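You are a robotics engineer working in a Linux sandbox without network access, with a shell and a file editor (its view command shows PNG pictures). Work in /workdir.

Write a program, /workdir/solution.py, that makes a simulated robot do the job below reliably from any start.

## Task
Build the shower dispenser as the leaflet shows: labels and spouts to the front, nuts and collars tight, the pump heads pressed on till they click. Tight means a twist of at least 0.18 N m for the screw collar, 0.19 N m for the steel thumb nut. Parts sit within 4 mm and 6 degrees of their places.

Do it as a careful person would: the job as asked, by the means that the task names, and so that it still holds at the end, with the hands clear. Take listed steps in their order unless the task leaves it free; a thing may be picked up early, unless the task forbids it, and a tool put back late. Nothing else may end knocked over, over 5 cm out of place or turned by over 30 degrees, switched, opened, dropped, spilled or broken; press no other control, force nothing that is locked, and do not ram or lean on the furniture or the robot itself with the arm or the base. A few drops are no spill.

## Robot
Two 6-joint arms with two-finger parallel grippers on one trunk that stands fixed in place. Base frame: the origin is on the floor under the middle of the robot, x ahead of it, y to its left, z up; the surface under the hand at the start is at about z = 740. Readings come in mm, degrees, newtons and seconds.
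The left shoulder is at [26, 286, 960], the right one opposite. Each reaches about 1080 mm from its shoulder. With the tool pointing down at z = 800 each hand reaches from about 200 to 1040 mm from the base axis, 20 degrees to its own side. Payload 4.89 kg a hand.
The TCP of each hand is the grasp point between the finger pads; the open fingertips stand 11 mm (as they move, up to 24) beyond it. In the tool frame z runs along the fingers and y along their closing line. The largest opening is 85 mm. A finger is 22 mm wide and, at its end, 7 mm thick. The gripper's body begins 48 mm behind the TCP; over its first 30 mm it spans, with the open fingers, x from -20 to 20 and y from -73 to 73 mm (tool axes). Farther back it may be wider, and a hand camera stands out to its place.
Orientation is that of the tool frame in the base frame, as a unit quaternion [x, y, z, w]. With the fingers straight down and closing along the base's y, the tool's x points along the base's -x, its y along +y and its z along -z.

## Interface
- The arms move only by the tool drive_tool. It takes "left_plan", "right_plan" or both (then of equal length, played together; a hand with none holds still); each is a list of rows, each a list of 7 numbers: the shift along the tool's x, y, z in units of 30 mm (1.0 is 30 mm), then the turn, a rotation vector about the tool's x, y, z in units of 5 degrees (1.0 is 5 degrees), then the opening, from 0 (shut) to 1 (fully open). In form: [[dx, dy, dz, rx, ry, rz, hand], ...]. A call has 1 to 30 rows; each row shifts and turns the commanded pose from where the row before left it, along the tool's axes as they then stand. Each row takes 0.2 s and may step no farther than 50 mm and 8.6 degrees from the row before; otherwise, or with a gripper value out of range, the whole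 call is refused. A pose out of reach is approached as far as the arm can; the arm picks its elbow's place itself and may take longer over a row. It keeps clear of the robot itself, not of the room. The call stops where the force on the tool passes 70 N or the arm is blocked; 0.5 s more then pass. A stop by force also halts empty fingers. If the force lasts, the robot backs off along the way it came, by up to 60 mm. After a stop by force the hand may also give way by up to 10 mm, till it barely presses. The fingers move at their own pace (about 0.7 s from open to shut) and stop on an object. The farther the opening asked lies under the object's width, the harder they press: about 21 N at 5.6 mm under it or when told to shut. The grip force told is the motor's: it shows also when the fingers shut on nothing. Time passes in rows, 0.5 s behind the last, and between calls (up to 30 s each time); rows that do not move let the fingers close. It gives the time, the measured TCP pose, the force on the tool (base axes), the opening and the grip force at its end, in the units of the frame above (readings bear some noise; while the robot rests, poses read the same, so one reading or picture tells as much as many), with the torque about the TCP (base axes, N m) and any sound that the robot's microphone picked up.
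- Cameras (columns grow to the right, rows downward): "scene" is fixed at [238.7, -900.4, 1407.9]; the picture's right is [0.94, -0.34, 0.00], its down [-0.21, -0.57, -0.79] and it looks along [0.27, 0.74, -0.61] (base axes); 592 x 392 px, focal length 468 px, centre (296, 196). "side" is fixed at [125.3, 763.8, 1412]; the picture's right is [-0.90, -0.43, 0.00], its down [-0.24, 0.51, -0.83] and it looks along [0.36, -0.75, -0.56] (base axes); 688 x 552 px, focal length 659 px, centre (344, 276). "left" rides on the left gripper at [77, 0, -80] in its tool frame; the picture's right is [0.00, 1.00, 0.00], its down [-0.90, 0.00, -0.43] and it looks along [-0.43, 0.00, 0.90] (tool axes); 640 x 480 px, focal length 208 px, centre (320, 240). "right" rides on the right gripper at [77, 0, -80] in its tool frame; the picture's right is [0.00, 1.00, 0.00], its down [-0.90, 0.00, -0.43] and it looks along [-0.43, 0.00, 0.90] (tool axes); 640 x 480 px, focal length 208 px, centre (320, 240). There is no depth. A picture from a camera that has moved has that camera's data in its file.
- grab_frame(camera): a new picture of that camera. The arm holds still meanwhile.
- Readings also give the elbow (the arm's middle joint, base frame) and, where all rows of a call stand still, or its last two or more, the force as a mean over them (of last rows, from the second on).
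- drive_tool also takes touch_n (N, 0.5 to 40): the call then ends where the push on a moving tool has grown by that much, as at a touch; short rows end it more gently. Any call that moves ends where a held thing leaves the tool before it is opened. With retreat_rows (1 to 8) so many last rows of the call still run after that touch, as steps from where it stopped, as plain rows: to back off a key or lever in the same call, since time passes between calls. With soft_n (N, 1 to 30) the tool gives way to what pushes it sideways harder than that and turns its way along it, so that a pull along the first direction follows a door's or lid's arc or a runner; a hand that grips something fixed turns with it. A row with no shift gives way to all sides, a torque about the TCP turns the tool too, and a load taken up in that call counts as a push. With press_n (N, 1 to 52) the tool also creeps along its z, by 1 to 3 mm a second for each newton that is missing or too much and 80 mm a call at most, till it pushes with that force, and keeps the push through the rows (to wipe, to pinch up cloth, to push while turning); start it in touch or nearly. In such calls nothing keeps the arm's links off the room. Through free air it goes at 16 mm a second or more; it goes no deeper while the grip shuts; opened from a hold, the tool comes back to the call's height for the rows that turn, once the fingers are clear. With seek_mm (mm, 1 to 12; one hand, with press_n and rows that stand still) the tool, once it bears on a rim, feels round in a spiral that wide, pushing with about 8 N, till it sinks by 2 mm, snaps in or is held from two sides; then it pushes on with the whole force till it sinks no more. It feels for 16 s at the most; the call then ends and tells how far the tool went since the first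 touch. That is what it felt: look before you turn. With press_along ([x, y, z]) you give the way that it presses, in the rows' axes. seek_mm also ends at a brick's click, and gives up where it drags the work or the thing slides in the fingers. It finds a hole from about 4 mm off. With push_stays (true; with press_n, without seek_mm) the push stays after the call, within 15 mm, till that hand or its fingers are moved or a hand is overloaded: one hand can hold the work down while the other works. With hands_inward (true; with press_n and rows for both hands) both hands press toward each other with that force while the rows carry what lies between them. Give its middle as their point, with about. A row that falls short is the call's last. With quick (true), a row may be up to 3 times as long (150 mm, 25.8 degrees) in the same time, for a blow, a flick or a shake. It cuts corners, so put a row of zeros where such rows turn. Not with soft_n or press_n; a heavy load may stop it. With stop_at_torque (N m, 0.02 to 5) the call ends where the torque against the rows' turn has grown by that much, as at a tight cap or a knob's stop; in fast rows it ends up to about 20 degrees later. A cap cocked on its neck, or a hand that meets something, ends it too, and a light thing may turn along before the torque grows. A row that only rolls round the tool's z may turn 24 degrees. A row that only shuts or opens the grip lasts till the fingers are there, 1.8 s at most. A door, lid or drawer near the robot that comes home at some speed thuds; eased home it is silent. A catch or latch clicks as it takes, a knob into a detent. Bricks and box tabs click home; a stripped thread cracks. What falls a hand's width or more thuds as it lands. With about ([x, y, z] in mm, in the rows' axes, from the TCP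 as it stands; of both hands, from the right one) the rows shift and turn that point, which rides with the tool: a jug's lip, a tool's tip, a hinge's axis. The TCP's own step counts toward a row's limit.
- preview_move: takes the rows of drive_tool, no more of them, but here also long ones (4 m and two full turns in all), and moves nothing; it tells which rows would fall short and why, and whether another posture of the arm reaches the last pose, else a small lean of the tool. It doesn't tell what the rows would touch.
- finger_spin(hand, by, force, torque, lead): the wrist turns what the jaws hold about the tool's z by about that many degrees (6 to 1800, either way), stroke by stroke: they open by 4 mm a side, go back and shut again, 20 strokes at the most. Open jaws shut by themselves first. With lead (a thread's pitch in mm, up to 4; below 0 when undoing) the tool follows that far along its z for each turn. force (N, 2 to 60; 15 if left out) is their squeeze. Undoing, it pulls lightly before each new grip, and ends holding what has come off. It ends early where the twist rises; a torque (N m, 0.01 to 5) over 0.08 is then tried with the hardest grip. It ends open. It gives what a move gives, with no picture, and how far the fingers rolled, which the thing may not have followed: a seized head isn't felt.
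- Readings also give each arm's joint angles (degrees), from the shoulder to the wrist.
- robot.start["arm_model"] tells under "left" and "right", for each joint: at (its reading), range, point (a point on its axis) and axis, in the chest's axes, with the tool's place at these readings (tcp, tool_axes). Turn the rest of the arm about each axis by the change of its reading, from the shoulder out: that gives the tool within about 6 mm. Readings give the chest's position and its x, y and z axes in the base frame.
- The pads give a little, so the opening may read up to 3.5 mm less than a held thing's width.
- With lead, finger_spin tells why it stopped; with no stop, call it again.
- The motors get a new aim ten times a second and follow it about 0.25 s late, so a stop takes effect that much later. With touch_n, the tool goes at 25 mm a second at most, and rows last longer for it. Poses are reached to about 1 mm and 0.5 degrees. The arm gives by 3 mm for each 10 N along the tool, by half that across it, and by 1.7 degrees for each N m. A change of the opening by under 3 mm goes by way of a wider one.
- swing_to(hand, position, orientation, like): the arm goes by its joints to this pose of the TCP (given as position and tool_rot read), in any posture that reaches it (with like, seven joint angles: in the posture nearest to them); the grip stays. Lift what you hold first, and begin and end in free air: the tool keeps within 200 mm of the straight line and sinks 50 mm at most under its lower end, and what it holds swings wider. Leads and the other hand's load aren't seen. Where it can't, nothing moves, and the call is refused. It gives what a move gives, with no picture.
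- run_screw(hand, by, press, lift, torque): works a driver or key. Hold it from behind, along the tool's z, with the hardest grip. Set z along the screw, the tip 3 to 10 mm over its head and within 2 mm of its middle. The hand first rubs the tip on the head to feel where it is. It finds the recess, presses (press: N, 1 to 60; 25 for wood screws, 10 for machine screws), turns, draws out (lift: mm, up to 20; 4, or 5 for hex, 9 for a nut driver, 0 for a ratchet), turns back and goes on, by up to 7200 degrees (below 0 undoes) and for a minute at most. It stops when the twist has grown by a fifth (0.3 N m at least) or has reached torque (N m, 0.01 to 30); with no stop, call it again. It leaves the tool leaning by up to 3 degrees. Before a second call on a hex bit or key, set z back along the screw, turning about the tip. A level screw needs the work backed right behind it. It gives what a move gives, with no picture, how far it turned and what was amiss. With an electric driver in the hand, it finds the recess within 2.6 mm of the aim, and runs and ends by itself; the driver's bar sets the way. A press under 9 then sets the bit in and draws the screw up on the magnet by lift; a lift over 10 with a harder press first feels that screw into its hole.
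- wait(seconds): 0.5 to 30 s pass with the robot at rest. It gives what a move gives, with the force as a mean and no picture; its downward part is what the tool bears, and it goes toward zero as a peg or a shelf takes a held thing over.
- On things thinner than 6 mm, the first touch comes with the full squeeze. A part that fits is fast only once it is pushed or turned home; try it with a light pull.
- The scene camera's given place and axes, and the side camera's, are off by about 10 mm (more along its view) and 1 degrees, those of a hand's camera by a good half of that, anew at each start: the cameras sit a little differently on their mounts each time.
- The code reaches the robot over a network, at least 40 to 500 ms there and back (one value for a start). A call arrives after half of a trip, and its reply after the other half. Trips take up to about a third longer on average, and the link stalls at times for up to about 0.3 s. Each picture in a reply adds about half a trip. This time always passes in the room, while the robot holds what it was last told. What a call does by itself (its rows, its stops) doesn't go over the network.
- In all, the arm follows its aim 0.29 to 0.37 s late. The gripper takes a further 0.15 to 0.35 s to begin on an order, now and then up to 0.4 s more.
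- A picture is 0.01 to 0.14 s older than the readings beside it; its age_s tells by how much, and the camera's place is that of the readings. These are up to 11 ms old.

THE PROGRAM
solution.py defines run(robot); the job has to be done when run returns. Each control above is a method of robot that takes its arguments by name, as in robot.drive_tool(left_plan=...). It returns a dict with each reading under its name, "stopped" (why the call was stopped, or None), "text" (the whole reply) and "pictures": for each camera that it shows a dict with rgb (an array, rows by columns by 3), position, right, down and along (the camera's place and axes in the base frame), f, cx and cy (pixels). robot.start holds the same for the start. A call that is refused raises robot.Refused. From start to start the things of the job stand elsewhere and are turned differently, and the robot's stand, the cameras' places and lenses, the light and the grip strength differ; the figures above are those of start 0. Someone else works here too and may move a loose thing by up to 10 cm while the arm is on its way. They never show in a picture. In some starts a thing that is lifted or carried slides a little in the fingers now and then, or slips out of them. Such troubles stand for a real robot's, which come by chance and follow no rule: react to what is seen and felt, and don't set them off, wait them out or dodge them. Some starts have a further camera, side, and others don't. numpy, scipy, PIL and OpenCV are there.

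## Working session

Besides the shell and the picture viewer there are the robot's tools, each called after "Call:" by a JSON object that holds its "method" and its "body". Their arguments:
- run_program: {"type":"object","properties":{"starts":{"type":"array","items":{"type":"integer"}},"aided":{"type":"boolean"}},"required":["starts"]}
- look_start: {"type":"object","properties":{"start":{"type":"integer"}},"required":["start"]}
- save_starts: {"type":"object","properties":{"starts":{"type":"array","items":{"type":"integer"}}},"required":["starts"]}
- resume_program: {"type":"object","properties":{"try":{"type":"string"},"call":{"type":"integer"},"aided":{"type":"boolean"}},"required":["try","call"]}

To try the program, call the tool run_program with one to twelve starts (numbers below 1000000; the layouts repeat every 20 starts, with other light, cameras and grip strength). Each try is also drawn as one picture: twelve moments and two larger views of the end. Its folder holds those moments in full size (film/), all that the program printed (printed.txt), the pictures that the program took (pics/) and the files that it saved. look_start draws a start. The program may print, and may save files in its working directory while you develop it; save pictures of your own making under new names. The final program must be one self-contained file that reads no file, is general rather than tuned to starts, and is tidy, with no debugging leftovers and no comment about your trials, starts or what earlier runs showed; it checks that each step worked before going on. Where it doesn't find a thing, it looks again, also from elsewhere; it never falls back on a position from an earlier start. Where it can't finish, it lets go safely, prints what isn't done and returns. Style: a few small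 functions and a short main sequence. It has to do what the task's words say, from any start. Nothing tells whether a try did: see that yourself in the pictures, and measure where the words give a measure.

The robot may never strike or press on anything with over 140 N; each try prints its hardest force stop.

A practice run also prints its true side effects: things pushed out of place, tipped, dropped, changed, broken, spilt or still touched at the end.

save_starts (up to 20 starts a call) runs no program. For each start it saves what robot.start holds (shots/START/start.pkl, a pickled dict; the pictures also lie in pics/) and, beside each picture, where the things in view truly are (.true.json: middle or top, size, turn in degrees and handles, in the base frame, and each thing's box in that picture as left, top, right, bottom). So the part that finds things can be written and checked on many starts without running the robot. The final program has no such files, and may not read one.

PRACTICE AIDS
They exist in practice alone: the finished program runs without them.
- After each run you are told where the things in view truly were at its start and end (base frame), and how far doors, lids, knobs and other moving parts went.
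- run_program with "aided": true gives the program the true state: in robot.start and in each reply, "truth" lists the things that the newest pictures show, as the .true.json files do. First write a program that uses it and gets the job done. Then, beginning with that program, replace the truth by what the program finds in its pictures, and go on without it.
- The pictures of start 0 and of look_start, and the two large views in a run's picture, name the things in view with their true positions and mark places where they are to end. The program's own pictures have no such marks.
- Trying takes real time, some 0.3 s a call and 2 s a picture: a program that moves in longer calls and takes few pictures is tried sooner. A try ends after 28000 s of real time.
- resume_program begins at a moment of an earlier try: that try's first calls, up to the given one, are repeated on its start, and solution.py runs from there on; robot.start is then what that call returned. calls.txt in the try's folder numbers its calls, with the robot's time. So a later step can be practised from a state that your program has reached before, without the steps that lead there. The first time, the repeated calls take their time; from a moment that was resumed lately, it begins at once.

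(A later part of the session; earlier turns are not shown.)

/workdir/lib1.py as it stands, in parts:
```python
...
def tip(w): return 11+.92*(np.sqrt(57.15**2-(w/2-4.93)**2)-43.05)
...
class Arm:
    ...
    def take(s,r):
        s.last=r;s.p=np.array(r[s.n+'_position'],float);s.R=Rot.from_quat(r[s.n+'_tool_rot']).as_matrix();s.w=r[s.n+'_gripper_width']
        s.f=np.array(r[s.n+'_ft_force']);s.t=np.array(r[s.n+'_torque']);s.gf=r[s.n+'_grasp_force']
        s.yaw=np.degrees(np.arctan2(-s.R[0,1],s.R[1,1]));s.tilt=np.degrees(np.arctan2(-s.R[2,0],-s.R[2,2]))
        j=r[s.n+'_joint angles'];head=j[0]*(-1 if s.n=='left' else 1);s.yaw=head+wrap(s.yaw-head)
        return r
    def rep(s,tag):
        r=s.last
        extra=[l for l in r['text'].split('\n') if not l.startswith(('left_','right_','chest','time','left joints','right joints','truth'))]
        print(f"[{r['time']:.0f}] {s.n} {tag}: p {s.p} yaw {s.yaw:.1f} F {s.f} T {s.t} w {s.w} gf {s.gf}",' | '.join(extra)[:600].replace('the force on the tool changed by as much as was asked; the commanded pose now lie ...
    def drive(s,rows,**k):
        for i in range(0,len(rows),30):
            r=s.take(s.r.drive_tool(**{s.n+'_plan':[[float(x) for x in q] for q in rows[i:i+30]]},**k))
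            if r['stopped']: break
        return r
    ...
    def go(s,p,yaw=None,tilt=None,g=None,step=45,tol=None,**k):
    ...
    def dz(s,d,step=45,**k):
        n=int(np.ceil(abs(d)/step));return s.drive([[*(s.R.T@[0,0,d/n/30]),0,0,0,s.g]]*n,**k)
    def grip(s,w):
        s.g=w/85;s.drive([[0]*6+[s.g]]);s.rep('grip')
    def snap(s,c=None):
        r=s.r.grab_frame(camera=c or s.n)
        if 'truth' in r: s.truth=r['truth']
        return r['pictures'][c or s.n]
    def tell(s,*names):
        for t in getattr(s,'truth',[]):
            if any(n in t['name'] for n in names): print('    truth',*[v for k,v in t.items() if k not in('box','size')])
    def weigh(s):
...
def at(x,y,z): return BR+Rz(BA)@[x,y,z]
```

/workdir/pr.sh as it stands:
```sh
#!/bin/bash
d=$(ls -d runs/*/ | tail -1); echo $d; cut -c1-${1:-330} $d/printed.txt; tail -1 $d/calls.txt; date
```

```bash
cd /workdir; cat lib1.py > solution.py; cat >> solution.py <<'E'
def run(robot):
    robot.start=robot.wait(seconds=.5)
    L=Arm(robot,'left');A=Arm(robot,'right')
    L.rep('start');L.grip(0)
    for i in range(10):
        L.drive([[0,0,0,0,0,.3,0]]+[[0]*7]*4);L.rep('twist')
    L.snap();L.tell('nut','bracket')
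    L.grip(40);L.dz(90);L.snap()
    for (x,y),k in (((557,234),1),):
        L.go([L.p[0],L.p[1],950]);L.go([x,y,950],0,g=45/85);L.go([x,y,800],0,tol=.5);L.snap()
        L.go([x,y,742.5+tip(25)],step=10,touch_n=8);L.rep('dn');L.grip(0);L.snap();L.dz(190);L.snap();L.tell('nut')
        L.go(at(137*k,0,200),0);L.go(at(137*k,0,117.5+2.5+tip(25)+2),0,tol=.4);L.rep('over');L.snap();L.tell('nut')
        L.drive([[0]*6+[0]]*3,press_n=6,seek_mm=3);L.rep('seek');L.snap();L.tell('nut','bracket')
        for i in range(3):
            r=L.take(robot.finger_spin(hand='left',by=1800,force=15,torque=.25,lead=1.0));L.rep('spin');L.snap();L.tell('nut','bracket')
            if r['stopped']: break
        print({k:v for k,v in r.items() if k not in('text','truth') and not k.startswith(('left','right'))})
        L.grip(0)
        for i in range(8):
            L.drive([[0,0,0,0,0,.3,0]]+[[0]*7]*4);L.rep('twist')
        L.snap();L.tell('nut','bracket')
        L.grip(40);L.dz(90);L.snap()
    L.go([500,350,1050],0)
    A.take(robot.wait(seconds=.5))
    for y,k in ((-340,-1),(-400,0),(-460,1)):
        A.go([599,y,1020],0,g=35/85);A.go([599,y,910],0,tol=.5);A.snap()
        A.go([599,y,845+tip(12)],step=10,touch_n=8);A.rep('dn');A.grip(0);A.snap();A.dz(130,step=20);A.rep('up');A.snap();A.tell('pump')
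        A.go(at(78*k,0,120.5+93+4+tip(12)+25),0);A.go(at(78*k,0,120.5+93+4+tip(12)+5),0,tol=.5);A.snap()
        A.dz(-65,step=10,touch_n=5);A.rep('tube');A.go([*at(78*k,0,0)[:2],A.p[2]],tol=.5);A.snap()
        A.dz(-40,step=3,touch_n=5);A.rep('in');A.snap();A.grip(35);A.dz(70);A.snap();A.tell('pump','bracket');A.dz(60)
E
sed -i "s/A.tell('pump'/A.tell('pump\$'/g" solution.py; sed -i "s/if any(n in t\['name'\] for n in names)/if any(n in t['name']+'\$' for n in names)/" solution.py lib1.py
```

```text
(no output)
```

Call:
{"method": "resume_program", "body": {"try": "009_start0", "call": 155, "aided": true}}

```text
start 0: the program ran to its end; ended at 694 s after 160 calls; force stops 0; side effects: none; picture: runs/010_start0/film.png
truly, at the start (base frame, mm): dispenser bracket middle [574.0, -76.0, 799.0], turned -100.0 degrees; orange shampoo bottle middle [487.0, 412.0, 796.0], turned -27.0 degrees; pump middle [599.0, -340.0, 809.0], turned -90.0 degrees; cream conditioner bottle middle [715.0, 253.0, 796.0], turned 126.0 degrees; pump middle [599.0, -400.0, 809.0], turned -90.0 degrees; green body wash bottle middle [837.0, 77.0, 796.0], turned 8.0 degrees; pump middle [599.0, -460.0, 809.0], turned -90.0 degrees; lock bar middle [464.0, -100.0, 756.0], turned -90.0 degrees; screw collar middle [422.0, -319.0, 749.0], turned -62.0 degrees; pump head middle [427.0, 134.0, 750.0], turned -89.0 degrees; screw collar middle [544.0, -436.0, 749.0], turned -85.0 degrees; pump head middle [476.0, 184.0, 750.0], turned -110.0 degrees; screw collar middle [456.0, -501.0, 749.0], turned -122.0 degrees; pump head middle [497.0, 254.0, 750.0], turned -75.0 degrees; steel thumb nut middle [524.0, 130.0, 747.0], turned -73.0 degrees; steel thumb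 nut middle [557.0, 234.0, 747.0], turned 7.0 degrees
truly, at the end (base frame, mm): dispenser bracket middle [574.0, -75.0, 799.0], turned -100.0 degrees; orange shampoo bottle middle [584.0, 2.0, 804.0], turned -100.0 degrees; pump middle [583.0, 1.0, 830.0], turned -90.0 degrees; cream conditioner bottle middle [572.0, -74.0, 804.0], turned -100.0 degrees; pump middle [572.0, -75.0, 830.0], turned -90.0 degrees; green body wash bottle middle [559.0, -152.0, 804.0], turned -100.0 degrees; pump middle [558.0, -151.0, 830.0], turned -90.0 degrees; lock bar middle [572.0, -76.0, 837.0], turned -100.0 degrees; screw collar middle [422.0, -319.0, 749.0], turned -62.0 degrees; pump head middle [427.0, 134.0, 750.0], turned -89.0 degrees; screw collar middle [544.0, -436.0, 749.0], turned -85.0 degrees; pump head middle [476.0, 184.0, 750.0], turned -110.0 degrees; screw collar middle [456.0, -501.0, 749.0], turned -122.0 degrees; pump head middle [497.0, 254.0, 750.0], turned -75.0 degrees; steel thumb nut middle [595.0, 60.0, 848.0], turned -96.0 degrees; steel thumb nut middle [549.0, -210.0, 848.0], turned -20.0 degrees
[-0.02 -0.01  0.01] w 34.6 gf 0.0 
    truth dispenser bracket [574.0, -75.0, 799.0] -100.0 0 [740.0, 857.0]
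    truth pump [583.0, 1.0, 830.0] -90.0 0 [769.0, 891.0]
    truth pump [599.0, -400.0, 809.0] -90.0 0 [748.0, 870.0]
    truth pump [599.0, -460.0, 809.0] -90.0 0 [748.0, 870.0]
[627] right dn: p [ 598.  -399.7  868.5] yaw -0.1 F [ 0.   0.4 -0.4] T [-0.02  0.   -0.02] w 34.6 gf 0.1 
[628] right grip: p [ 598.  -399.7  868.5] yaw -0.1 F [-0.2 -0.6 -0.1] T [ 0.02  0.02 -0.01] w 11.7 gf 20.5 
[631] right up: p [ 599.3 -401.3  998.2] yaw -0.1 F [-0.6 -0.5  0. ] T [ 0.01  0.02 -0.01] w 11.7 gf 20.4 
    truth pump [583.0, 1.0, 830.0] -90.0 0 [769.0, 891.0]
    truth pump [600.0, -401.0, 938.0] -90.0 0 [877.0, 1000.0]
    truth pump [599.0, -460.0, 809.0] -90.0 0 [748.0, 870.0]
[646] right tube: p [572.4 -75.8 921.4] yaw -0.1 F [ 0.3 -0.4  0.6] T [ 0.   -0.01 -0.01] w 11.7 gf 21.2 
[654] right in: p [571.7 -75.3 889.8] yaw -0.1 F [-0.4  0.2  1.1] T [0.03 0.01 0.  ] w 11.7 gf 21.3 stopped in row 14 (right hand): TOUCH
[655] right grip: p [570.6 -75.  889.8] yaw -0.1 F [-0.2 -0.1 -0.8] T [ 0.03 -0.02  0.01] w 34.6 gf 0.1 
    truth dispenser bracket [574.0, -75.0, 799.0] -100.0 0 [740.0, 857.0]
    truth pump [583.0, 1.0, 830.0] -90.0 0 [769.0, 891.0]
    truth pump [572.0, -75.0, 830.0] -90.0 0 [769.0, 891.0]
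    truth pump [599.0, -460.0, 809.0] -90.0 0 [748.0, 870.0]
[668] right dn: p [ 598.4 -459.9  869.6] yaw -0.0 F [ 0.  -0.4  0.6] T [0.01 0.   0.  ] w 34.6 gf 0.0 
[670] right grip: p [ 598.4 -460.   869.6] yaw -0.0 F [ 0.3 -0.3  0.1] T [-0.01  0.    0.01] w 12.1 gf 21.1 
[672] right up: p [ 599.2 -461.7 1000. ] yaw -0.0 F [ 0.5 -0.7  0.2] T [-0.01 -0.02  0.03] w 12.1 gf 20.7 
    truth pump [583.0, 1.0, 830.0] -90.0 0 [769.0, 891.0]
    truth pump [572.0, -75.0, 830.0] -90.0 0 [769.0, 891.0]
    truth pump [600.0, -462.0, 940.0] -90.0 0 [879.0, 1001.0]
[684] right tube: p [ 559.4 -152.2  919.5] yaw 0.0 F [-1.4 -0.7 -0.1] T [0.02 0.   0.02] w 12.1 gf 20.8 
[690] right in: p [ 558.9 -150.9  890.7] yaw -0.0 F [0.  0.1 1. ] T [ 0.02 -0.03  0.01] w 12.1 gf 20.6 stopped in row 12 (right hand): TOUCH
[692] right grip: p [ 557.7 -150.9  890.5] yaw -0.0 F [-1.3 -0.1 -0.8] T [-0.01 -0.04  0.03] w 34.9 gf 0.1 
    truth dispenser bracket [574.0, -75.0, 799.0] -100.0 0 [740.0, 857.0]
    truth pump [583.0, 1.0, 830.0] -90.0 0 [769.0, 891.0]
    truth pump [572.0, -75.0, 830.0] -90.0 0 [769.0, 891.0]
    truth pump [558.0, -151.0, 830.0] -90.0 0 [769.0, 891.0]
```

```bash
cd /workdir; ./pr.sh 400 | grep -v -e '557.0, 234' -e '599.0, -4' -e '574.0, -75.0, 799.0. -100'
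```

```text
runs/010_start0/
[343] left start: p [595.9  59.9 866. ] yaw -27.2 F [ 0.1 -0.2 -0.1] T [-0.01 -0.01  0.  ] w 35.1 gf 0.0 
[345] left grip: p [595.8  59.9 866. ] yaw -27.1 F [ 0.3 -0.1 -0.2] T [-0.05  0.08  0.04] w 23.3 gf 21.0 
[346] left twist: p [595.9  59.8 866. ] yaw -28.2 F [-0.2 -1.6  0.3] T [ 0.07 -0.07  0.13] w 23.3 gf 20.7 
[348] left twist: p [595.7  60.  866. ] yaw -30.1 F [ 3.  -1.3  0.6] T [ 0.07 -0.05  0.21] w 23.4 gf 21.0 
[350] left twist: p [595.4  60.1 866. ] yaw -31.3 F [ 1.5 -2.3  0.4] T [ 0.04 -0.13  0.18] w 23.4 gf 21.1 
[352] left twist: p [595.5  60.1 865.9] yaw -33.2 F [-0.8 -0.1 -0.6] T [ 0.   -0.03  0.17] w 24.1 gf 20.4 
[353] left twist: p [595.5  60.  865.9] yaw -34.6 F [ 0.2 -1.1 -0.5] T [ 0.04 -0.04  0.17] w 24.1 gf 20.5 
[355] left twist: p [595.6  60.  865.9] yaw -35.9 F [0.1 0.1 0.6] T [0.06 0.03 0.2 ] w 24.1 gf 20.9 
[357] left twist: p [595.5  59.9 865.8] yaw -37.6 F [ 1.9  2.6 -0.5] T [0.09 0.   0.22] w 24.3 gf 20.8 
[358] left twist: p [595.4  60.1 865.6] yaw -39.0 F [2.2 3.  0.1] T [0.03 0.04 0.18] w 24.3 gf 20.6 
[360] left twist: p [595.3  60.1 865.6] yaw -40.8 F [5.1 2.4 0.7] T [-0.01 -0.05  0.02] w 24.3 gf 20.9 
[362] left twist: p [595.3  60.  865.6] yaw -41.9 F [ 1.3  2.2 -0.3] T [0.05 0.   0.12] w 24.3 gf 20.3 
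    truth steel thumb nut [595.0, 60.0, 848.0] -96.0 0 [841.0, 855.0]
[364] left grip: p [595.3  60.  865.6] yaw -41.9 F [-0.2  0.3 -0.2] T [-0.01 -0.01  0.01] w 40.7 gf 0.0 
[378] left dn: p [557.2 233.9 766.7] yaw 0.1 F [-0.4  0.   0.7] T [ 0.   -0.04  0.01] w 45.4 gf 0.0 
[379] left grip: p [557.1 233.8 766.7] yaw 0.1 F [ 0.  -0.4 -0.2] T [ 0.05  0.03 -0.02] w 24.9 gf 20.5 
    truth steel thumb nut [595.0, 60.0, 848.0] -96.0 0 [841.0, 855.0]
    truth steel thumb nut [555.0, 232.0, 939.0] 7.0 1 [931.0, 946.0]
[387] left over: p [ 548.4 -210.2  885.1] yaw 0.1 F [ 0.  -0.1 -0.3] T [-0.01 -0.04  0.03] w 24.9 gf 21.3 
    truth steel thumb nut [595.0, 60.0, 848.0] -96.0 0 [841.0, 855.0]
    truth steel thumb nut [548.0, -210.0, 865.0] 7.0 1 [858.0, 873.0]
[393] left seek: p [ 548.8 -210.4  873.6] yaw -1.4 F [-3.3  2.6  0.8] T [-0.03  0.02 -0.09] w 24.1 gf 21.0 the left tool went since the first touch: [0.2, -0.1, -0.6] | stopped in row 3 (left hand): it sank and bears again, or is held from two sides; the commanded pose is now the measured one
    truth steel thumb nut [595.0, 60.0, 848.0] -96.0 0 [841.0, 855.0]
    truth steel thumb nut [549.0, -210.0, 854.0] 11.0 0 [847.0, 861.0]
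[458] left spin: p [ 549.4 -210.6  871.9] yaw -191.3 F [-0.1  1.  -0.1] T [-0.02 -0.01 -0.01] w 37.5 gf 0.0 fingers rolled: 1090.0 | strokes: 7
    truth steel thumb nut [595.0, 60.0, 848.0] -96.0 0 [841.0, 855.0]
    truth steel thumb nut [549.0, -210.0, 851.0] 12.0 0 [844.0, 858.0]
[520] left spin: p [ 548.5 -210.4  869.4] yaw -191.4 F [ 0.  -0.5  0.4] T [ 0.   -0.03 -0.02] w 35.5 gf 0.0 fingers rolled: 900.0 | strokes: 6
    truth steel thumb nut [595.0, 60.0, 848.0] -96.0 0 [841.0, 855.0]
    truth steel thumb nut [549.0, -210.0, 849.0] -169.0 0 [842.0, 856.0]
[554] left spin: p [ 548.6 -210.1  868.3] yaw -41.8 F [ 0.2 -0.2  0. ] T [ 0.01 -0.02  0.03] w 35.5 gf 0.0 fingers rolled: 203.0 | strokes: 4 | stopped: the twist at the wrist rose to the torque asked for
    truth steel thumb nut [595.0, 60.0, 848.0] -96.0 0 [841.0, 855.0]
    truth steel thumb nut [549.0, -210.0, 848.0] -18.0 0 [841.0, 855.0]
{'stopped': 'the twist at the wrist rose to the torque asked for', 'time': 553.9, 'chest position': [-0.0, 0.1, 960.0], 'chest axes': [[1.0, 0.0, 0.0], [0.0, 1.0, 0.0], [0.0, 0.0, 1.0]], 'fingers rolled': 203.0, 'strokes': 4, 'pictures': {}}
[556] left grip: p [ 548.6 -210.1  868.3] yaw -41.7 F [ 0.6 -0.5  0.3] T [-0.01  0.13  0.05] w 23.3 gf 20.8 
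[558] left twist: p [ 548.7 -210.2  868.3] yaw -42.9 F [ 1.9 -0.2 -0.1] T [0.02 0.03 0.25] w 23.3 gf 20.8 
[559] left twist: p [ 548.7 -210.2  868.3] yaw -44.5 F [-0.3 -0.9 -0.7] T [ 0.04 -0.14  0.18] w 23.5 gf 20.7 
[561] left twist: p [ 548.8 -210.4  868.3] yaw -45.6 F [-2.2  3.6  2.8] T [0.09 0.02 0.13] w 23.5 gf 21.1 
[563] left twist: p [ 549.  -210.6  868.2] yaw -47.4 F [-0.2  2.   1.8] T [0.08 0.01 0.16] w 23.9 gf 21.3 
[564] left twist: p [ 549.1 -210.9  868.1] yaw -48.7 F [-0.5 -0.3 -0.1] T [ 0.04 -0.09  0.14] w 23.9 gf 20.2 
[566] left twist: p [ 549.1 -210.9  868.1] yaw -50.6 F [-0.3  0.9 -0.4] T [-0.09  0.11  0.13] w 23.9 gf 20.8 
[568] left twist: p [ 549.2 -211.1  868.1] yaw -52.0 F [2.3 2.2 0. ] T [ 0.08 -0.12  0.12] w 24.5 gf 21.2 
[570] left twist: p [ 549.2 -211.3  868.1] yaw -53.1 F [1.8 2.2 0. ] T [ 0.09 -0.07  0.12] w 24.5 gf 20.7 
    truth steel thumb nut [595.0, 60.0, 848.0] -96.0 0 [841.0, 855.0]
    truth steel thumb nut [549.0, -210.0, 848.0] -20.0 0 [841.0, 855.0]
[571] left grip: p [ 547.7 -211.6  868.3] yaw -53.7 F [0.6 0.7 0. ] T [-0.03 -0.02  0.  ] w 40.3 gf 0.1 
[591] right dn: p [ 600.6 -341.6  868.5] yaw -0.1 F [ 0.4 -0.7  0.6] T [-0.01 -0.01 -0.01] w 34.9 gf 0.1 
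[592] right grip: p [ 600.6 -341.4  868.7] yaw -0.1 F [-0.1  1.2  1.2] T [0.04 0.01 0.03] w 12.1 gf 20.8 
[595] right up: p [ 599.4 -339.7  999.5] yaw -0.1 F [-0.3 -0.6 -1.2] T [0.01 0.   0.03] w 12.1 gf 21.2 
    truth pump [598.0, -339.0, 940.0] -90.0 1 [879.0, 1001.0]
[604] right tube: p [585.8   2.3 921.2] yaw -0.1 F [ 0.9  0.6 -0.3] T [0.01 0.   0.03] w 12.1 gf 20.7 
[609] right in: p [585.    1.2 889.7] yaw -0.1 F [0.5 0.6 0.5] T [0.03 0.02 0.02] w 12.1 gf 20.7 stopped in row 13 (right hand): TOUCH
[611] right grip: p [585.    1.1 889.8] yaw -0.1 F [ 0.4  0.1 -0.1] T [-0.02 -0.01  0.01] w 34.6 gf 0.0 
    truth pump [583.0, 1.0, 830.0] -90.0 0 [769.0, 891.0]
[627] right dn: p [ 598.  -399.7  868.5] yaw -0.1 F [ 0.   0.4 -0.4] T [-0.02  0.   -0.02] w 34.6 gf 0.1 
[628] right grip: p [ 598.  -399.7  868.5] yaw -0.1 F [-0.2 -0.6 -0.1] T [ 0.02  0.02 -0.01] w 11.7 gf 20.5 
[631] right up: p [ 599.3 -401.3  998.2] yaw -0.1 F [-0.6 -0.5  0. ] T [ 0.01  0.02 -0.01] w 11.7 gf 20.4 
    truth pump [583.0, 1.0, 830.0] -90.0 0 [769.0, 891.0]
    truth pump [600.0, -401.0, 938.0] -90.0 0 [877.0, 1000.0]
[646] right tube: p [572.4 -75.8 921.4] yaw -0.1 F [ 0.3 -0.4  0.6] T [ 0.   -0.01 -0.01] w 11.7 gf 21.2 
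[654] right in: p [571.7 -75.3 889.8] yaw -0.1 F [-0.4  0.2  1.1] T [0.03 0.01 0.  ] w 11.7 gf 21.3 stopped in row 14 (right hand): TOUCH
[655] right grip: p [570.6 -75.  889.8] yaw -0.1 F [-0.2 -0.1 -0.8] T [ 0.03 -0.02  0.01] w 34.6 gf 0.1 
    truth pump [583.0, 1.0, 830.0] -90.0 0 [769.0, 891.0]
    truth pump [572.0, -75.0, 830.0] -90.0 0 [769.0, 891.0]
[668] right dn: p [ 598.4 -459.9  869.6] yaw -0.0 F [ 0.  -0.4  0.6] T [0.01 0.   0.  ] w 34.6 gf 0.0 
[670] right grip: p [ 598.4 -460.   869.6] yaw -0.0 F [ 0.3 -0.3  0.1] T [-0.01  0.    0.01] w 12.1 gf 21.1 
[672] right up: p [ 599.2 -461.7 1000. ] yaw -0.0 F [ 0.5 -0.7  0.2] T [-0.01 -0.02  0.03] w 12.1 gf 20.7 
    truth pump [583.0, 1.0, 830.0] -90.0 0 [769.0, 891.0]
    truth pump [572.0, -75.0, 830.0] -90.0 0 [769.0, 891.0]
    truth pump [600.0, -462.0, 940.0] -90.0 0 [879.0, 1001.0]
[684] right tube: p [ 559.4 -152.2  919.5] yaw 0.0 F [-1.4 -0.7 -0.1] T [0.02 0.   0.02] w 12.1 gf 20.8 
[690] right in: p [ 558.9 -150.9  890.7] yaw -0.0 F [0.  0.1 1. ] T [ 0.02 -0.03  0.01] w 12.1 gf 20.6 stopped in row 12 (right hand): TOUCH
[692] right grip: p [ 557.7 -150.9  890.5] yaw -0.0 F [-1.3 -0.1 -0.8] T [-0.01 -0.04  0.03] w 34.9 gf 0.1 
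    truth pump [583.0, 1.0, 830.0] -90.0 0 [769.0, 891.0]
    truth pump [572.0, -75.0, 830.0] -90.0 0 [769.0, 891.0]
    truth pump [558.0, -151.0, 830.0] -90.0 0 [769.0, 891.0]
315 693.9 s drive_tool
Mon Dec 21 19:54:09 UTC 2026
```

```bash
cd /workdir; cat lib1.py > solution.py; cat >> solution.py <<'E'
def run(robot):
    robot.start=robot.wait(seconds=.5)
    L=Arm(robot,'left');A=Arm(robot,'right')
    L.rep('start');L.go(L.p,L.yaw+22,g=36/85);L.grip(0)
    def twist(n,d):
        for i in range(n):
            L.drive([[0,0,0,0,0,d/5,0]]+[[0]*7]*3);ts=[L.t[2]]
            for j in range(3): L.drive([[0]*7]*2);ts.append(L.t[2])
            L.snap();nut=[t for t in L.truth if 'nut' in t['name'] and t['centre'][2]>800]
            print(f'yaw {L.yaw:.1f} T {np.mean(ts):.3f} {np.round(ts,2)} w {L.w} F {L.f}',[t['yaw'] for t in nut])
    twist(3,-5);twist(24,2.5)
    L.grip(36)
    for tq in (.4,.6,1.):
        L.take(robot.finger_spin(hand='left',by=240,force=60,torque=tq,lead=1.0));L.rep('spin');L.snap();L.tell('nut','bracket')
E
```

```text
(no output)
```

Call:
{"method": "resume_program", "body": {"try": "009_start0", "call": 153, "aided": true}}

```text
start 0: the program ran to its end; ended at 540 s after 145 calls; force stops 0; side effects: none; picture: runs/011_start0/film.png
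truly, at the start (base frame, mm): dispenser bracket middle [574.0, -76.0, 799.0], turned -100.0 degrees; orange shampoo bottle middle [487.0, 412.0, 796.0], turned -27.0 degrees; pump middle [599.0, -340.0, 809.0], turned -90.0 degrees; cream conditioner bottle middle [715.0, 253.0, 796.0], turned 126.0 degrees; pump middle [599.0, -400.0, 809.0], turned -90.0 degrees; green body wash bottle middle [837.0, 77.0, 796.0], turned 8.0 degrees; pump middle [599.0, -460.0, 809.0], turned -90.0 degrees; lock bar middle [464.0, -100.0, 756.0], turned -90.0 degrees; screw collar middle [422.0, -319.0, 749.0], turned -62.0 degrees; pump head middle [427.0, 134.0, 750.0], turned -89.0 degrees; screw collar middle [544.0, -436.0, 749.0], turned -85.0 degrees; pump head middle [476.0, 184.0, 750.0], turned -110.0 degrees; screw collar middle [456.0, -501.0, 749.0], turned -122.0 degrees; pump head middle [497.0, 254.0, 750.0], turned -75.0 degrees; steel thumb nut middle [524.0, 130.0, 747.0], turned -73.0 degrees; steel thumb nut middle [557.0, 234.0, 747.0], turned 7.0 degrees
truly, at the end (base frame, mm): dispenser bracket middle [574.0, -75.0, 799.0], turned -100.0 degrees; orange shampoo bottle middle [584.0, 2.0, 804.0], turned -100.0 degrees; pump middle [599.0, -340.0, 809.0], turned -90.0 degrees; cream conditioner bottle middle [571.0, -74.0, 804.0], turned -100.0 degrees; pump middle [599.0, -400.0, 809.0], turned -90.0 degrees; green body wash bottle middle [559.0, -152.0, 804.0], turned -100.0 degrees; pump middle [599.0, -460.0, 809.0], turned -90.0 degrees; lock bar middle [572.0, -76.0, 837.0], turned -100.0 degrees; screw collar middle [422.0, -319.0, 749.0], turned -62.0 degrees; pump head middle [427.0, 134.0, 750.0], turned -89.0 degrees; screw collar middle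 [544.0, -436.0, 749.0], turned -85.0 degrees; pump head middle [476.0, 184.0, 750.0], turned -110.0 degrees; screw collar middle [456.0, -501.0, 749.0], turned -122.0 degrees; pump head middle [497.0, 254.0, 750.0], turned -75.0 degrees; steel thumb nut middle [595.0, 60.0, 848.0], turned -96.0 degrees; steel thumb nut middle [557.0, 234.0, 747.0], turned 7.0 degrees
0]
yaw 19.1 T 0.023 [ 0.    0.07  0.03 -0.01] w 24.8 F [ 2.  -4.6  0.1] [-70.0]
yaw 16.6 T 0.050 [0.02 0.07 0.08 0.03] w 24.8 F [-0.3 -2.8 -0.4] [-72.0]
yaw 13.9 T 0.038 [0.03 0.05 0.06 0.01] w 24.8 F [ 2.3 -3.6 -0.3] [-74.0]
yaw 11.4 T 0.055 [0.06 0.06 0.04 0.06] w 24.8 F [ 2.4 -1.8 -0.2] [-74.0]
yaw 9.1 T 0.040 [0.06 0.05 0.04 0.01] w 24.8 F [0.1 1.4 0.8] [-75.0]
yaw 6.3 T 0.003 [ 0.03  0.02 -0.03 -0.01] w 24.4 F [ 0.1  0.7 -1. ] [-75.0]
yaw 4.0 T -0.010 [ 0.   -0.01  0.   -0.03] w 24.4 F [ 0.2 -0.5  0.8] [-75.0]
yaw 1.5 T -0.017 [-0.01 -0.01 -0.04 -0.01] w 23.9 F [ 2.9 -1.1  0.3] [-75.0]
yaw -0.9 T -0.030 [-0.02 -0.04 -0.02 -0.04] w 23.9 F [-0.6  0.5  0.5] [-74.0]
yaw -3.6 T -0.045 [-0.04 -0.05 -0.04 -0.05] w 23.7 F [ 1.6 -4.2 -0.6] [-74.0]
yaw -6.0 T 0.028 [0.02 0.02 0.05 0.02] w 23.4 F [-1.   0.2  0.2] [-75.0]
yaw -8.4 T 0.035 [0.03 0.07 0.02 0.02] w 23.4 F [-0.8 -3.  -0.5] [-77.0]
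yaw -11.0 T 0.060 [0.08 0.05 0.03 0.08] w 23.4 F [-1.  -3.7  0.3] [-79.0]
yaw -13.7 T 0.058 [0.05 0.08 0.06 0.04] w 22.8 F [-1.1 -2.9 -0.6] [-81.0]
yaw -15.7 T 0.065 [0.12 0.06 0.03 0.05] w 23.2 F [-0.5 -3.8  0.3] [-83.0]
yaw -18.4 T 0.107 [0.13 0.12 0.04 0.14] w 23.2 F [-0.6  0.9  0.5] [-85.0]
yaw -20.7 T 0.092 [0.17 0.06 0.09 0.05] w 23.2 F [-2.  -3.3  0. ] [-87.0]
yaw -23.0 T 0.220 [0.23 0.23 0.26 0.16] w 23.4 F [-1.2 -3.4 -0.9] [-88.0]
[468] left grip: p [595.3  61.3 865.7] yaw -23.5 F [0.3 0.1 0.1] T [ 0.02  0.   -0.01] w 36.3 gf 0.3 
[490] left spin: p [595.5  60.1 865.6] yaw -83.4 F [ 0.  -0.1  0.1] T [ 0.01  0.02 -0.01] w 35.3 gf 0.0 fingers rolled: 240.0 | strokes: 3
    truth dispenser bracket [574.0, -75.0, 799.0] -100.0 0 [740.0, 857.0]
    truth steel thumb nut [595.0, 60.0, 848.0] -94.0 0 [841.0, 855.0]
    truth steel thumb nut [557.0, 234.0, 747.0] 7.0 0 [740.0, 754.0]
[511] left spin: p [595.8  60.1 865.4] yaw -142.9 F [0.1 0.4 0.1] T [ 0.   -0.01  0.02] w 36.8 gf 0.0 fingers rolled: 240.0 | strokes: 3
    truth dispenser bracket [574.0, -75.0, 799.0] -100.0 0 [740.0, 857.0]
    truth steel thumb nut [595.0, 60.0, 848.0] -95.0 0 [841.0, 855.0]
    truth steel thumb nut [557.0, 234.0, 747.0] 7.0 0 [740.0, 754.0]
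[540] left spin: p [595.3  60.2 865.6] yaw -22.3 F [ 0.6 -0.1 -0.3] T [-0.01  0.04  0.01] w 37.9 gf 0.0 fingers rolled: 240.0 | strokes: 3
    truth dispenser bracket [574.0, -75.0, 799.0] -100.0 0 [740.0, 857.0]
    truth steel thumb nut [595.0, 60.0, 848.0] -96.0 0 [841.0, 855.0]
    truth steel thumb nut [557.0, 234.0, 747.0] 7.0 0 [740.0, 754.0]
```

```bash
cd /workdir; ./pr.sh 400 | grep -v -e '557.0, 234' -e '599.0, -4' -e '574.0, -75.0, 799.0. -100'
```

```text
runs/011_start0/
[330] left start: p [595.9  60.2 866.3] yaw -0.5 F [ 0.1 -0.2 -0.1] T [-0.01 -0.01  0.  ] w 35.1 gf 0.0 
[332] left grip: p [595.9  60.3 865.5] yaw 21.3 F [ 1.7 -2.7  2.1] T [ 0.01 -0.01  0.  ] w 24.8 gf 20.6 
yaw 26.7 T -0.013 [-0.02  0.   -0.01 -0.02] w 24.8 F [ 2.  -3.4  0.4] [-62.0]
yaw 31.6 T -0.018 [-0.02 -0.02  0.01 -0.04] w 24.8 F [-0.3 -0.1  3.1] [-58.0]
yaw 36.7 T -0.005 [-0.03  0.03  0.   -0.02] w 24.8 F [ 3.4 -1.4 -0.5] [-52.0]
yaw 34.1 T 0.020 [ 0.06  0.02  0.01 -0.01] w 24.8 F [-0.2 -0.2  0.2] [-55.0]
yaw 31.5 T 0.018 [0.03 0.04 0.   0.  ] w 24.8 F [0.  0.2 0.8] [-58.0]
yaw 29.0 T 0.018 [ 0.04  0.01 -0.01  0.03] w 24.8 F [ 0.4  0.2 -0.5] [-60.0]
yaw 26.3 T 0.015 [ 0.04  0.    0.03 -0.01] w 24.8 F [0.9 0.  0. ] [-63.0]
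yaw 24.2 T 0.007 [0.01 0.01 0.   0.01] w 24.8 F [-1.   0.3 -1.1] [-65.0]
yaw 21.7 T 0.012 [ 0.04  0.02  0.01 -0.02] w 24.8 F [ 2.3 -0.7  0.7] [-67.0]
yaw 19.1 T 0.023 [ 0.    0.07  0.03 -0.01] w 24.8 F [ 2.  -4.6  0.1] [-70.0]
yaw 16.6 T 0.050 [0.02 0.07 0.08 0.03] w 24.8 F [-0.3 -2.8 -0.4] [-72.0]
yaw 13.9 T 0.038 [0.03 0.05 0.06 0.01] w 24.8 F [ 2.3 -3.6 -0.3] [-74.0]
yaw 11.4 T 0.055 [0.06 0.06 0.04 0.06] w 24.8 F [ 2.4 -1.8 -0.2] [-74.0]
yaw 9.1 T 0.040 [0.06 0.05 0.04 0.01] w 24.8 F [0.1 1.4 0.8] [-75.0]
yaw 6.3 T 0.003 [ 0.03  0.02 -0.03 -0.01] w 24.4 F [ 0.1  0.7 -1. ] [-75.0]
yaw 4.0 T -0.010 [ 0.   -0.01  0.   -0.03] w 24.4 F [ 0.2 -0.5  0.8] [-75.0]
yaw 1.5 T -0.017 [-0.01 -0.01 -0.04 -0.01] w 23.9 F [ 2.9 -1.1  0.3] [-75.0]
yaw -0.9 T -0.030 [-0.02 -0.04 -0.02 -0.04] w 23.9 F [-0.6  0.5  0.5] [-74.0]
yaw -3.6 T -0.045 [-0.04 -0.05 -0.04 -0.05] w 23.7 F [ 1.6 -4.2 -0.6] [-74.0]
yaw -6.0 T 0.028 [0.02 0.02 0.05 0.02] w 23.4 F [-1.   0.2  0.2] [-75.0]
yaw -8.4 T 0.035 [0.03 0.07 0.02 0.02] w 23.4 F [-0.8 -3.  -0.5] [-77.0]
yaw -11.0 T 0.060 [0.08 0.05 0.03 0.08] w 23.4 F [-1.  -3.7  0.3] [-79.0]
yaw -13.7 T 0.058 [0.05 0.08 0.06 0.04] w 22.8 F [-1.1 -2.9 -0.6] [-81.0]
yaw -15.7 T 0.065 [0.12 0.06 0.03 0.05] w 23.2 F [-0.5 -3.8  0.3] [-83.0]
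yaw -18.4 T 0.107 [0.13 0.12 0.04 0.14] w 23.2 F [-0.6  0.9  0.5] [-85.0]
yaw -20.7 T 0.092 [0.17 0.06 0.09 0.05] w 23.2 F [-2.  -3.3  0. ] [-87.0]
yaw -23.0 T 0.220 [0.23 0.23 0.26 0.16] w 23.4 F [-1.2 -3.4 -0.9] [-88.0]
[468] left grip: p [595.3  61.3 865.7] yaw -23.5 F [0.3 0.1 0.1] T [ 0.02  0.   -0.01] w 36.3 gf 0.3 
[490] left spin: p [595.5  60.1 865.6] yaw -83.4 F [ 0.  -0.1  0.1] T [ 0.01  0.02 -0.01] w 35.3 gf 0.0 fingers rolled: 240.0 | strokes: 3
    truth steel thumb nut [595.0, 60.0, 848.0] -94.0 0 [841.0, 855.0]
[511] left spin: p [595.8  60.1 865.4] yaw -142.9 F [0.1 0.4 0.1] T [ 0.   -0.01  0.02] w 36.8 gf 0.0 fingers rolled: 240.0 | strokes: 3
    truth steel thumb nut [595.0, 60.0, 848.0] -95.0 0 [841.0, 855.0]
[540] left spin: p [595.3  60.2 865.6] yaw -22.3 F [ 0.6 -0.1 -0.3] T [-0.01  0.04  0.01] w 37.9 gf 0.0 fingers rolled: 240.0 | strokes: 3
    truth steel thumb nut [595.0, 60.0, 848.0] -96.0 0 [841.0, 855.0]
298 540.3 s grab_frame
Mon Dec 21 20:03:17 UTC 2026
```

```bash
cd /workdir; cat lib1.py > solution.py; cat >> solution.py <<'E'
def run(robot):
    robot.start=robot.wait(seconds=.5)
    L=Arm(robot,'left');A=Arm(robot,'right')
    def tell(a,n):
        for t in a.truth:
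            if (n in t['name']+'$' or 'bottle' in t['name'] or t['name']=='pump') and np.linalg.norm(np.array(t['centre'][:2])-a.p[:2])<25: print('    truth',*[v for k,v in t.items() if k not in('box','size')])
    for (x,y),k in (((422,-319),-1),((456,-501),0),((544,-436),1)):
        A.go([A.p[0],A.p[1],970]);A.go([x,y,970],0,g=55/85);A.go([x,y,810],0,tol=.5);A.snap()
        A.go([x,y,743+tip(33)],step=10,touch_n=8);A.rep('dn');A.grip(0);A.snap();A.dz(200);A.snap();tell(A,'collar')
        A.go(at(78*k,0,220),0);A.snap();A.go(at(78*k,0,150.5+3+tip(33)+3),0,tol=.4);A.rep('over');A.snap();tell(A,'collar')
        A.dz(-18,step=3,touch_n=3);A.rep('dn');A.go([*at(78*k,0,0)[:2],A.p[2]],tol=.4);A.snap()
        A.drive([[0]*6+[0]]*3,press_n=6,seek_mm=3);A.rep('seek');A.snap();tell(A,'collar')
        for i in range(8):
            r=A.take(robot.finger_spin(hand='right',by=240 if k==-1 else 1800,force=15,torque=.3,lead=3.0));A.rep('spin');A.snap();tell(A,'collar')
            if r['stopped']: break
        if k==0:
            for tq in (.4,.6):
                A.take(robot.finger_spin(hand='right',by=160,force=60,torque=tq,lead=3.0));A.rep('spin');A.snap();tell(A,'collar')
        A.grip(45);A.dz(70);A.snap()
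    A.go([450,-480,1050],0)
    L.take(robot.wait(seconds=.5))
    x,y,a=438.9,134.4,-89.1;k=-1
    L.go([x,y,950],a+90,g=45/85);L.snap();L.go([x,y,810],a+90,tol=.5);L.snap()
    L.go([x,y,743+tip(24)],step=10,touch_n=8);L.rep('dn');L.grip(0);L.snap();L.dz(200);L.snap();tell(L,'head')
    L.go(at(78*k,0,220),BA+90);L.snap();L.go(at(78*k,0,150.5+3+tip(24)+3),BA+90,tol=.4);L.rep('over');L.snap();tell(L,'head')
E
```

```text
(no output)
```

Call:
{"method": "resume_program", "body": {"try": "010_start0", "call": 315, "aided": true}}

```text
start 0: the program ran to its end; ended at 1155 s after 135 calls; force stops 0; side effects: sd head0 is still touched; picture: runs/012_start0/film.png
truly, at the start (base frame, mm): dispenser bracket middle [574.0, -76.0, 799.0], turned -100.0 degrees; orange shampoo bottle middle [487.0, 412.0, 796.0], turned -27.0 degrees; pump middle [599.0, -340.0, 809.0], turned -90.0 degrees; cream conditioner bottle middle [715.0, 253.0, 796.0], turned 126.0 degrees; pump middle [599.0, -400.0, 809.0], turned -90.0 degrees; green body wash bottle middle [837.0, 77.0, 796.0], turned 8.0 degrees; pump middle [599.0, -460.0, 809.0], turned -90.0 degrees; lock bar middle [464.0, -100.0, 756.0], turned -90.0 degrees; screw collar middle [422.0, -319.0, 749.0], turned -62.0 degrees; pump head middle [427.0, 134.0, 750.0], turned -89.0 degrees; screw collar middle [544.0, -436.0, 749.0], turned -85.0 degrees; pump head middle [476.0, 184.0, 750.0], turned -110.0 degrees; screw collar middle [456.0, -501.0, 749.0], turned -122.0 degrees; pump head middle [497.0, 254.0, 750.0], turned -75.0 degrees; steel thumb nut middle [524.0, 130.0, 747.0], turned -73.0 degrees; steel thumb nut middle [557.0, 234.0, 747.0], turned 7.0 degrees
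truly, at the end (base frame, mm): dispenser bracket middle [574.0, -75.0, 799.0], turned -100.0 degrees; orange shampoo bottle middle [585.0, 2.0, 804.0], turned -99.0 degrees; pump middle [585.0, 2.0, 830.0], turned -77.0 degrees; cream conditioner bottle middle [572.0, -75.0, 804.0], turned -102.0 degrees; pump middle [572.0, -75.0, 830.0], turned -153.0 degrees; green body wash bottle middle [558.0, -152.0, 804.0], turned -99.0 degrees; pump middle [558.0, -151.0, 830.0], turned -157.0 degrees; lock bar middle [572.0, -76.0, 837.0], turned -100.0 degrees; screw collar middle [585.0, 2.0, 857.0], turned -71.0 degrees; pump head middle [575.0, 4.0, 902.0], turned -100.0 degrees; screw collar middle [558.0, -152.0, 857.0], turned 130.0 degrees; pump head middle [476.0, 184.0, 750.0], turned -110.0 degrees; screw collar middle [572.0, -75.0, 857.0], turned -80.0 degrees; pump head middle [497.0, 254.0, 750.0], turned -75.0 degrees; steel thumb nut middle [595.0, 60.0, 848.0], turned -95.0 degrees; steel thumb nut middle [548.0, -210.0, 848.0], turned -20.0 degrees
.0 0 [769.0, 891.0]
    truth screw collar [572.0, -75.0, 857.0] -80.0 0 [848.0, 866.0]
[996] right grip: p [572.4 -73.6 890.3] yaw -84.6 F [ 0.3 -0.4  0. ] T [0.   0.01 0.  ] w 44.7 gf 0.0 
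[1012] right dn: p [ 541.9 -434.9  766.1] yaw 0.1 F [-0.5 -0.1  0.1] T [-0.03  0.   -0.02] w 54.8 gf 0.0 
[1015] right grip: p [ 542.9 -435.1  766.1] yaw 0.1 F [ 0.  -0.3  0.7] T [0.02 0.03 0.01] w 32.7 gf 20.6 
    truth screw collar [548.0, -434.0, 948.0] -84.0 0 [939.0, 957.0]
[1027] right over: p [ 559.4 -152.9  918.9] yaw 0.1 F [ 0.6 -0.3  0.5] T [ 0.02 -0.01  0.02] w 32.7 gf 21.0 
    truth green body wash bottle [558.0, -152.0, 804.0] -100.0 0 [748.0, 861.0]
    truth pump [559.0, -150.0, 830.0] -90.0 0 [769.0, 891.0]
    truth screw collar [561.0, -153.0, 902.0] -84.0 1 [892.0, 911.0]
[1029] right dn: p [ 557.6 -153.1  901.8] yaw 0.1 F [ 0.4 -0.2  0.2] T [0.   0.   0.03] w 32.7 gf 20.2 
[1054] right seek: p [ 557.3 -153.8  886.6] yaw -1.0 F [ 0.1 -0.6  0.8] T [ 0.01 -0.01  0.  ] w 32.7 gf 21.0 the right tool went since the first touch: [-1.0, -1.8, -5.4] | stopped in row 3 (right hand): it sank and bears again, or is held from two sides; the commanded pose is now the measured one
    truth green body wash bottle [559.0, -152.0, 804.0] -101.0 0 [748.0, 861.0]
    truth pump [559.0, -153.0, 830.0] -88.0 0 [769.0, 891.0]
    truth screw collar [559.0, -154.0, 870.0] -84.0 1 [861.0, 879.0]
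[1129] right spin: p [ 558.1 -151.8  882.1] yaw -10.4 F [-0.1 -0.4 -0.2] T [0.   0.01 0.03] w 50.0 gf 0.0 fingers rolled: 888.0 | strokes: 8 | stopped: the twist at the wrist rose to the torque asked for
    truth green body wash bottle [558.0, -152.0, 804.0] -99.0 0 [748.0, 861.0]
    truth pump [558.0, -151.0, 830.0] -157.0 0 [769.0, 891.0]
    truth screw collar [558.0, -152.0, 857.0] 130.0 0 [848.0, 866.0]
[1131] right grip: p [ 558.1 -151.8  882.1] yaw -10.4 F [ 0.2 -0.3 -0.5] T [0.   0.   0.02] w 44.7 gf 0.1 
[1147] left dn: p [437.6 134.1 768.4] yaw 0.9 F [-0.8 -0.5 -0.2] T [-0.05  0.02  0.02] w 45.8 gf 0.1 
[1149] left grip: p [437.6 134.1 768.4] yaw 0.9 F [-0.4 -0.4  0.8] T [ 0.03  0.   -0.01] w 24.7 gf 21.2 
    truth pump head [427.0, 136.0, 951.0] -89.0 0 [941.0, 961.0]
[1155] left over: p [585.4   1.4 920.4] yaw -9.9 F [-0.9 -0.4 -0.2] T [-0.02  0.02  0.01] w 24.7 gf 20.4 
    truth orange shampoo bottle [585.0, 2.0, 804.0] -99.0 0 [748.0, 861.0]
    truth pump [585.0, 2.0, 830.0] -77.0 0 [769.0, 891.0]
    truth pump head [575.0, 4.0, 902.0] -100.0 1 [892.0, 912.0]
```

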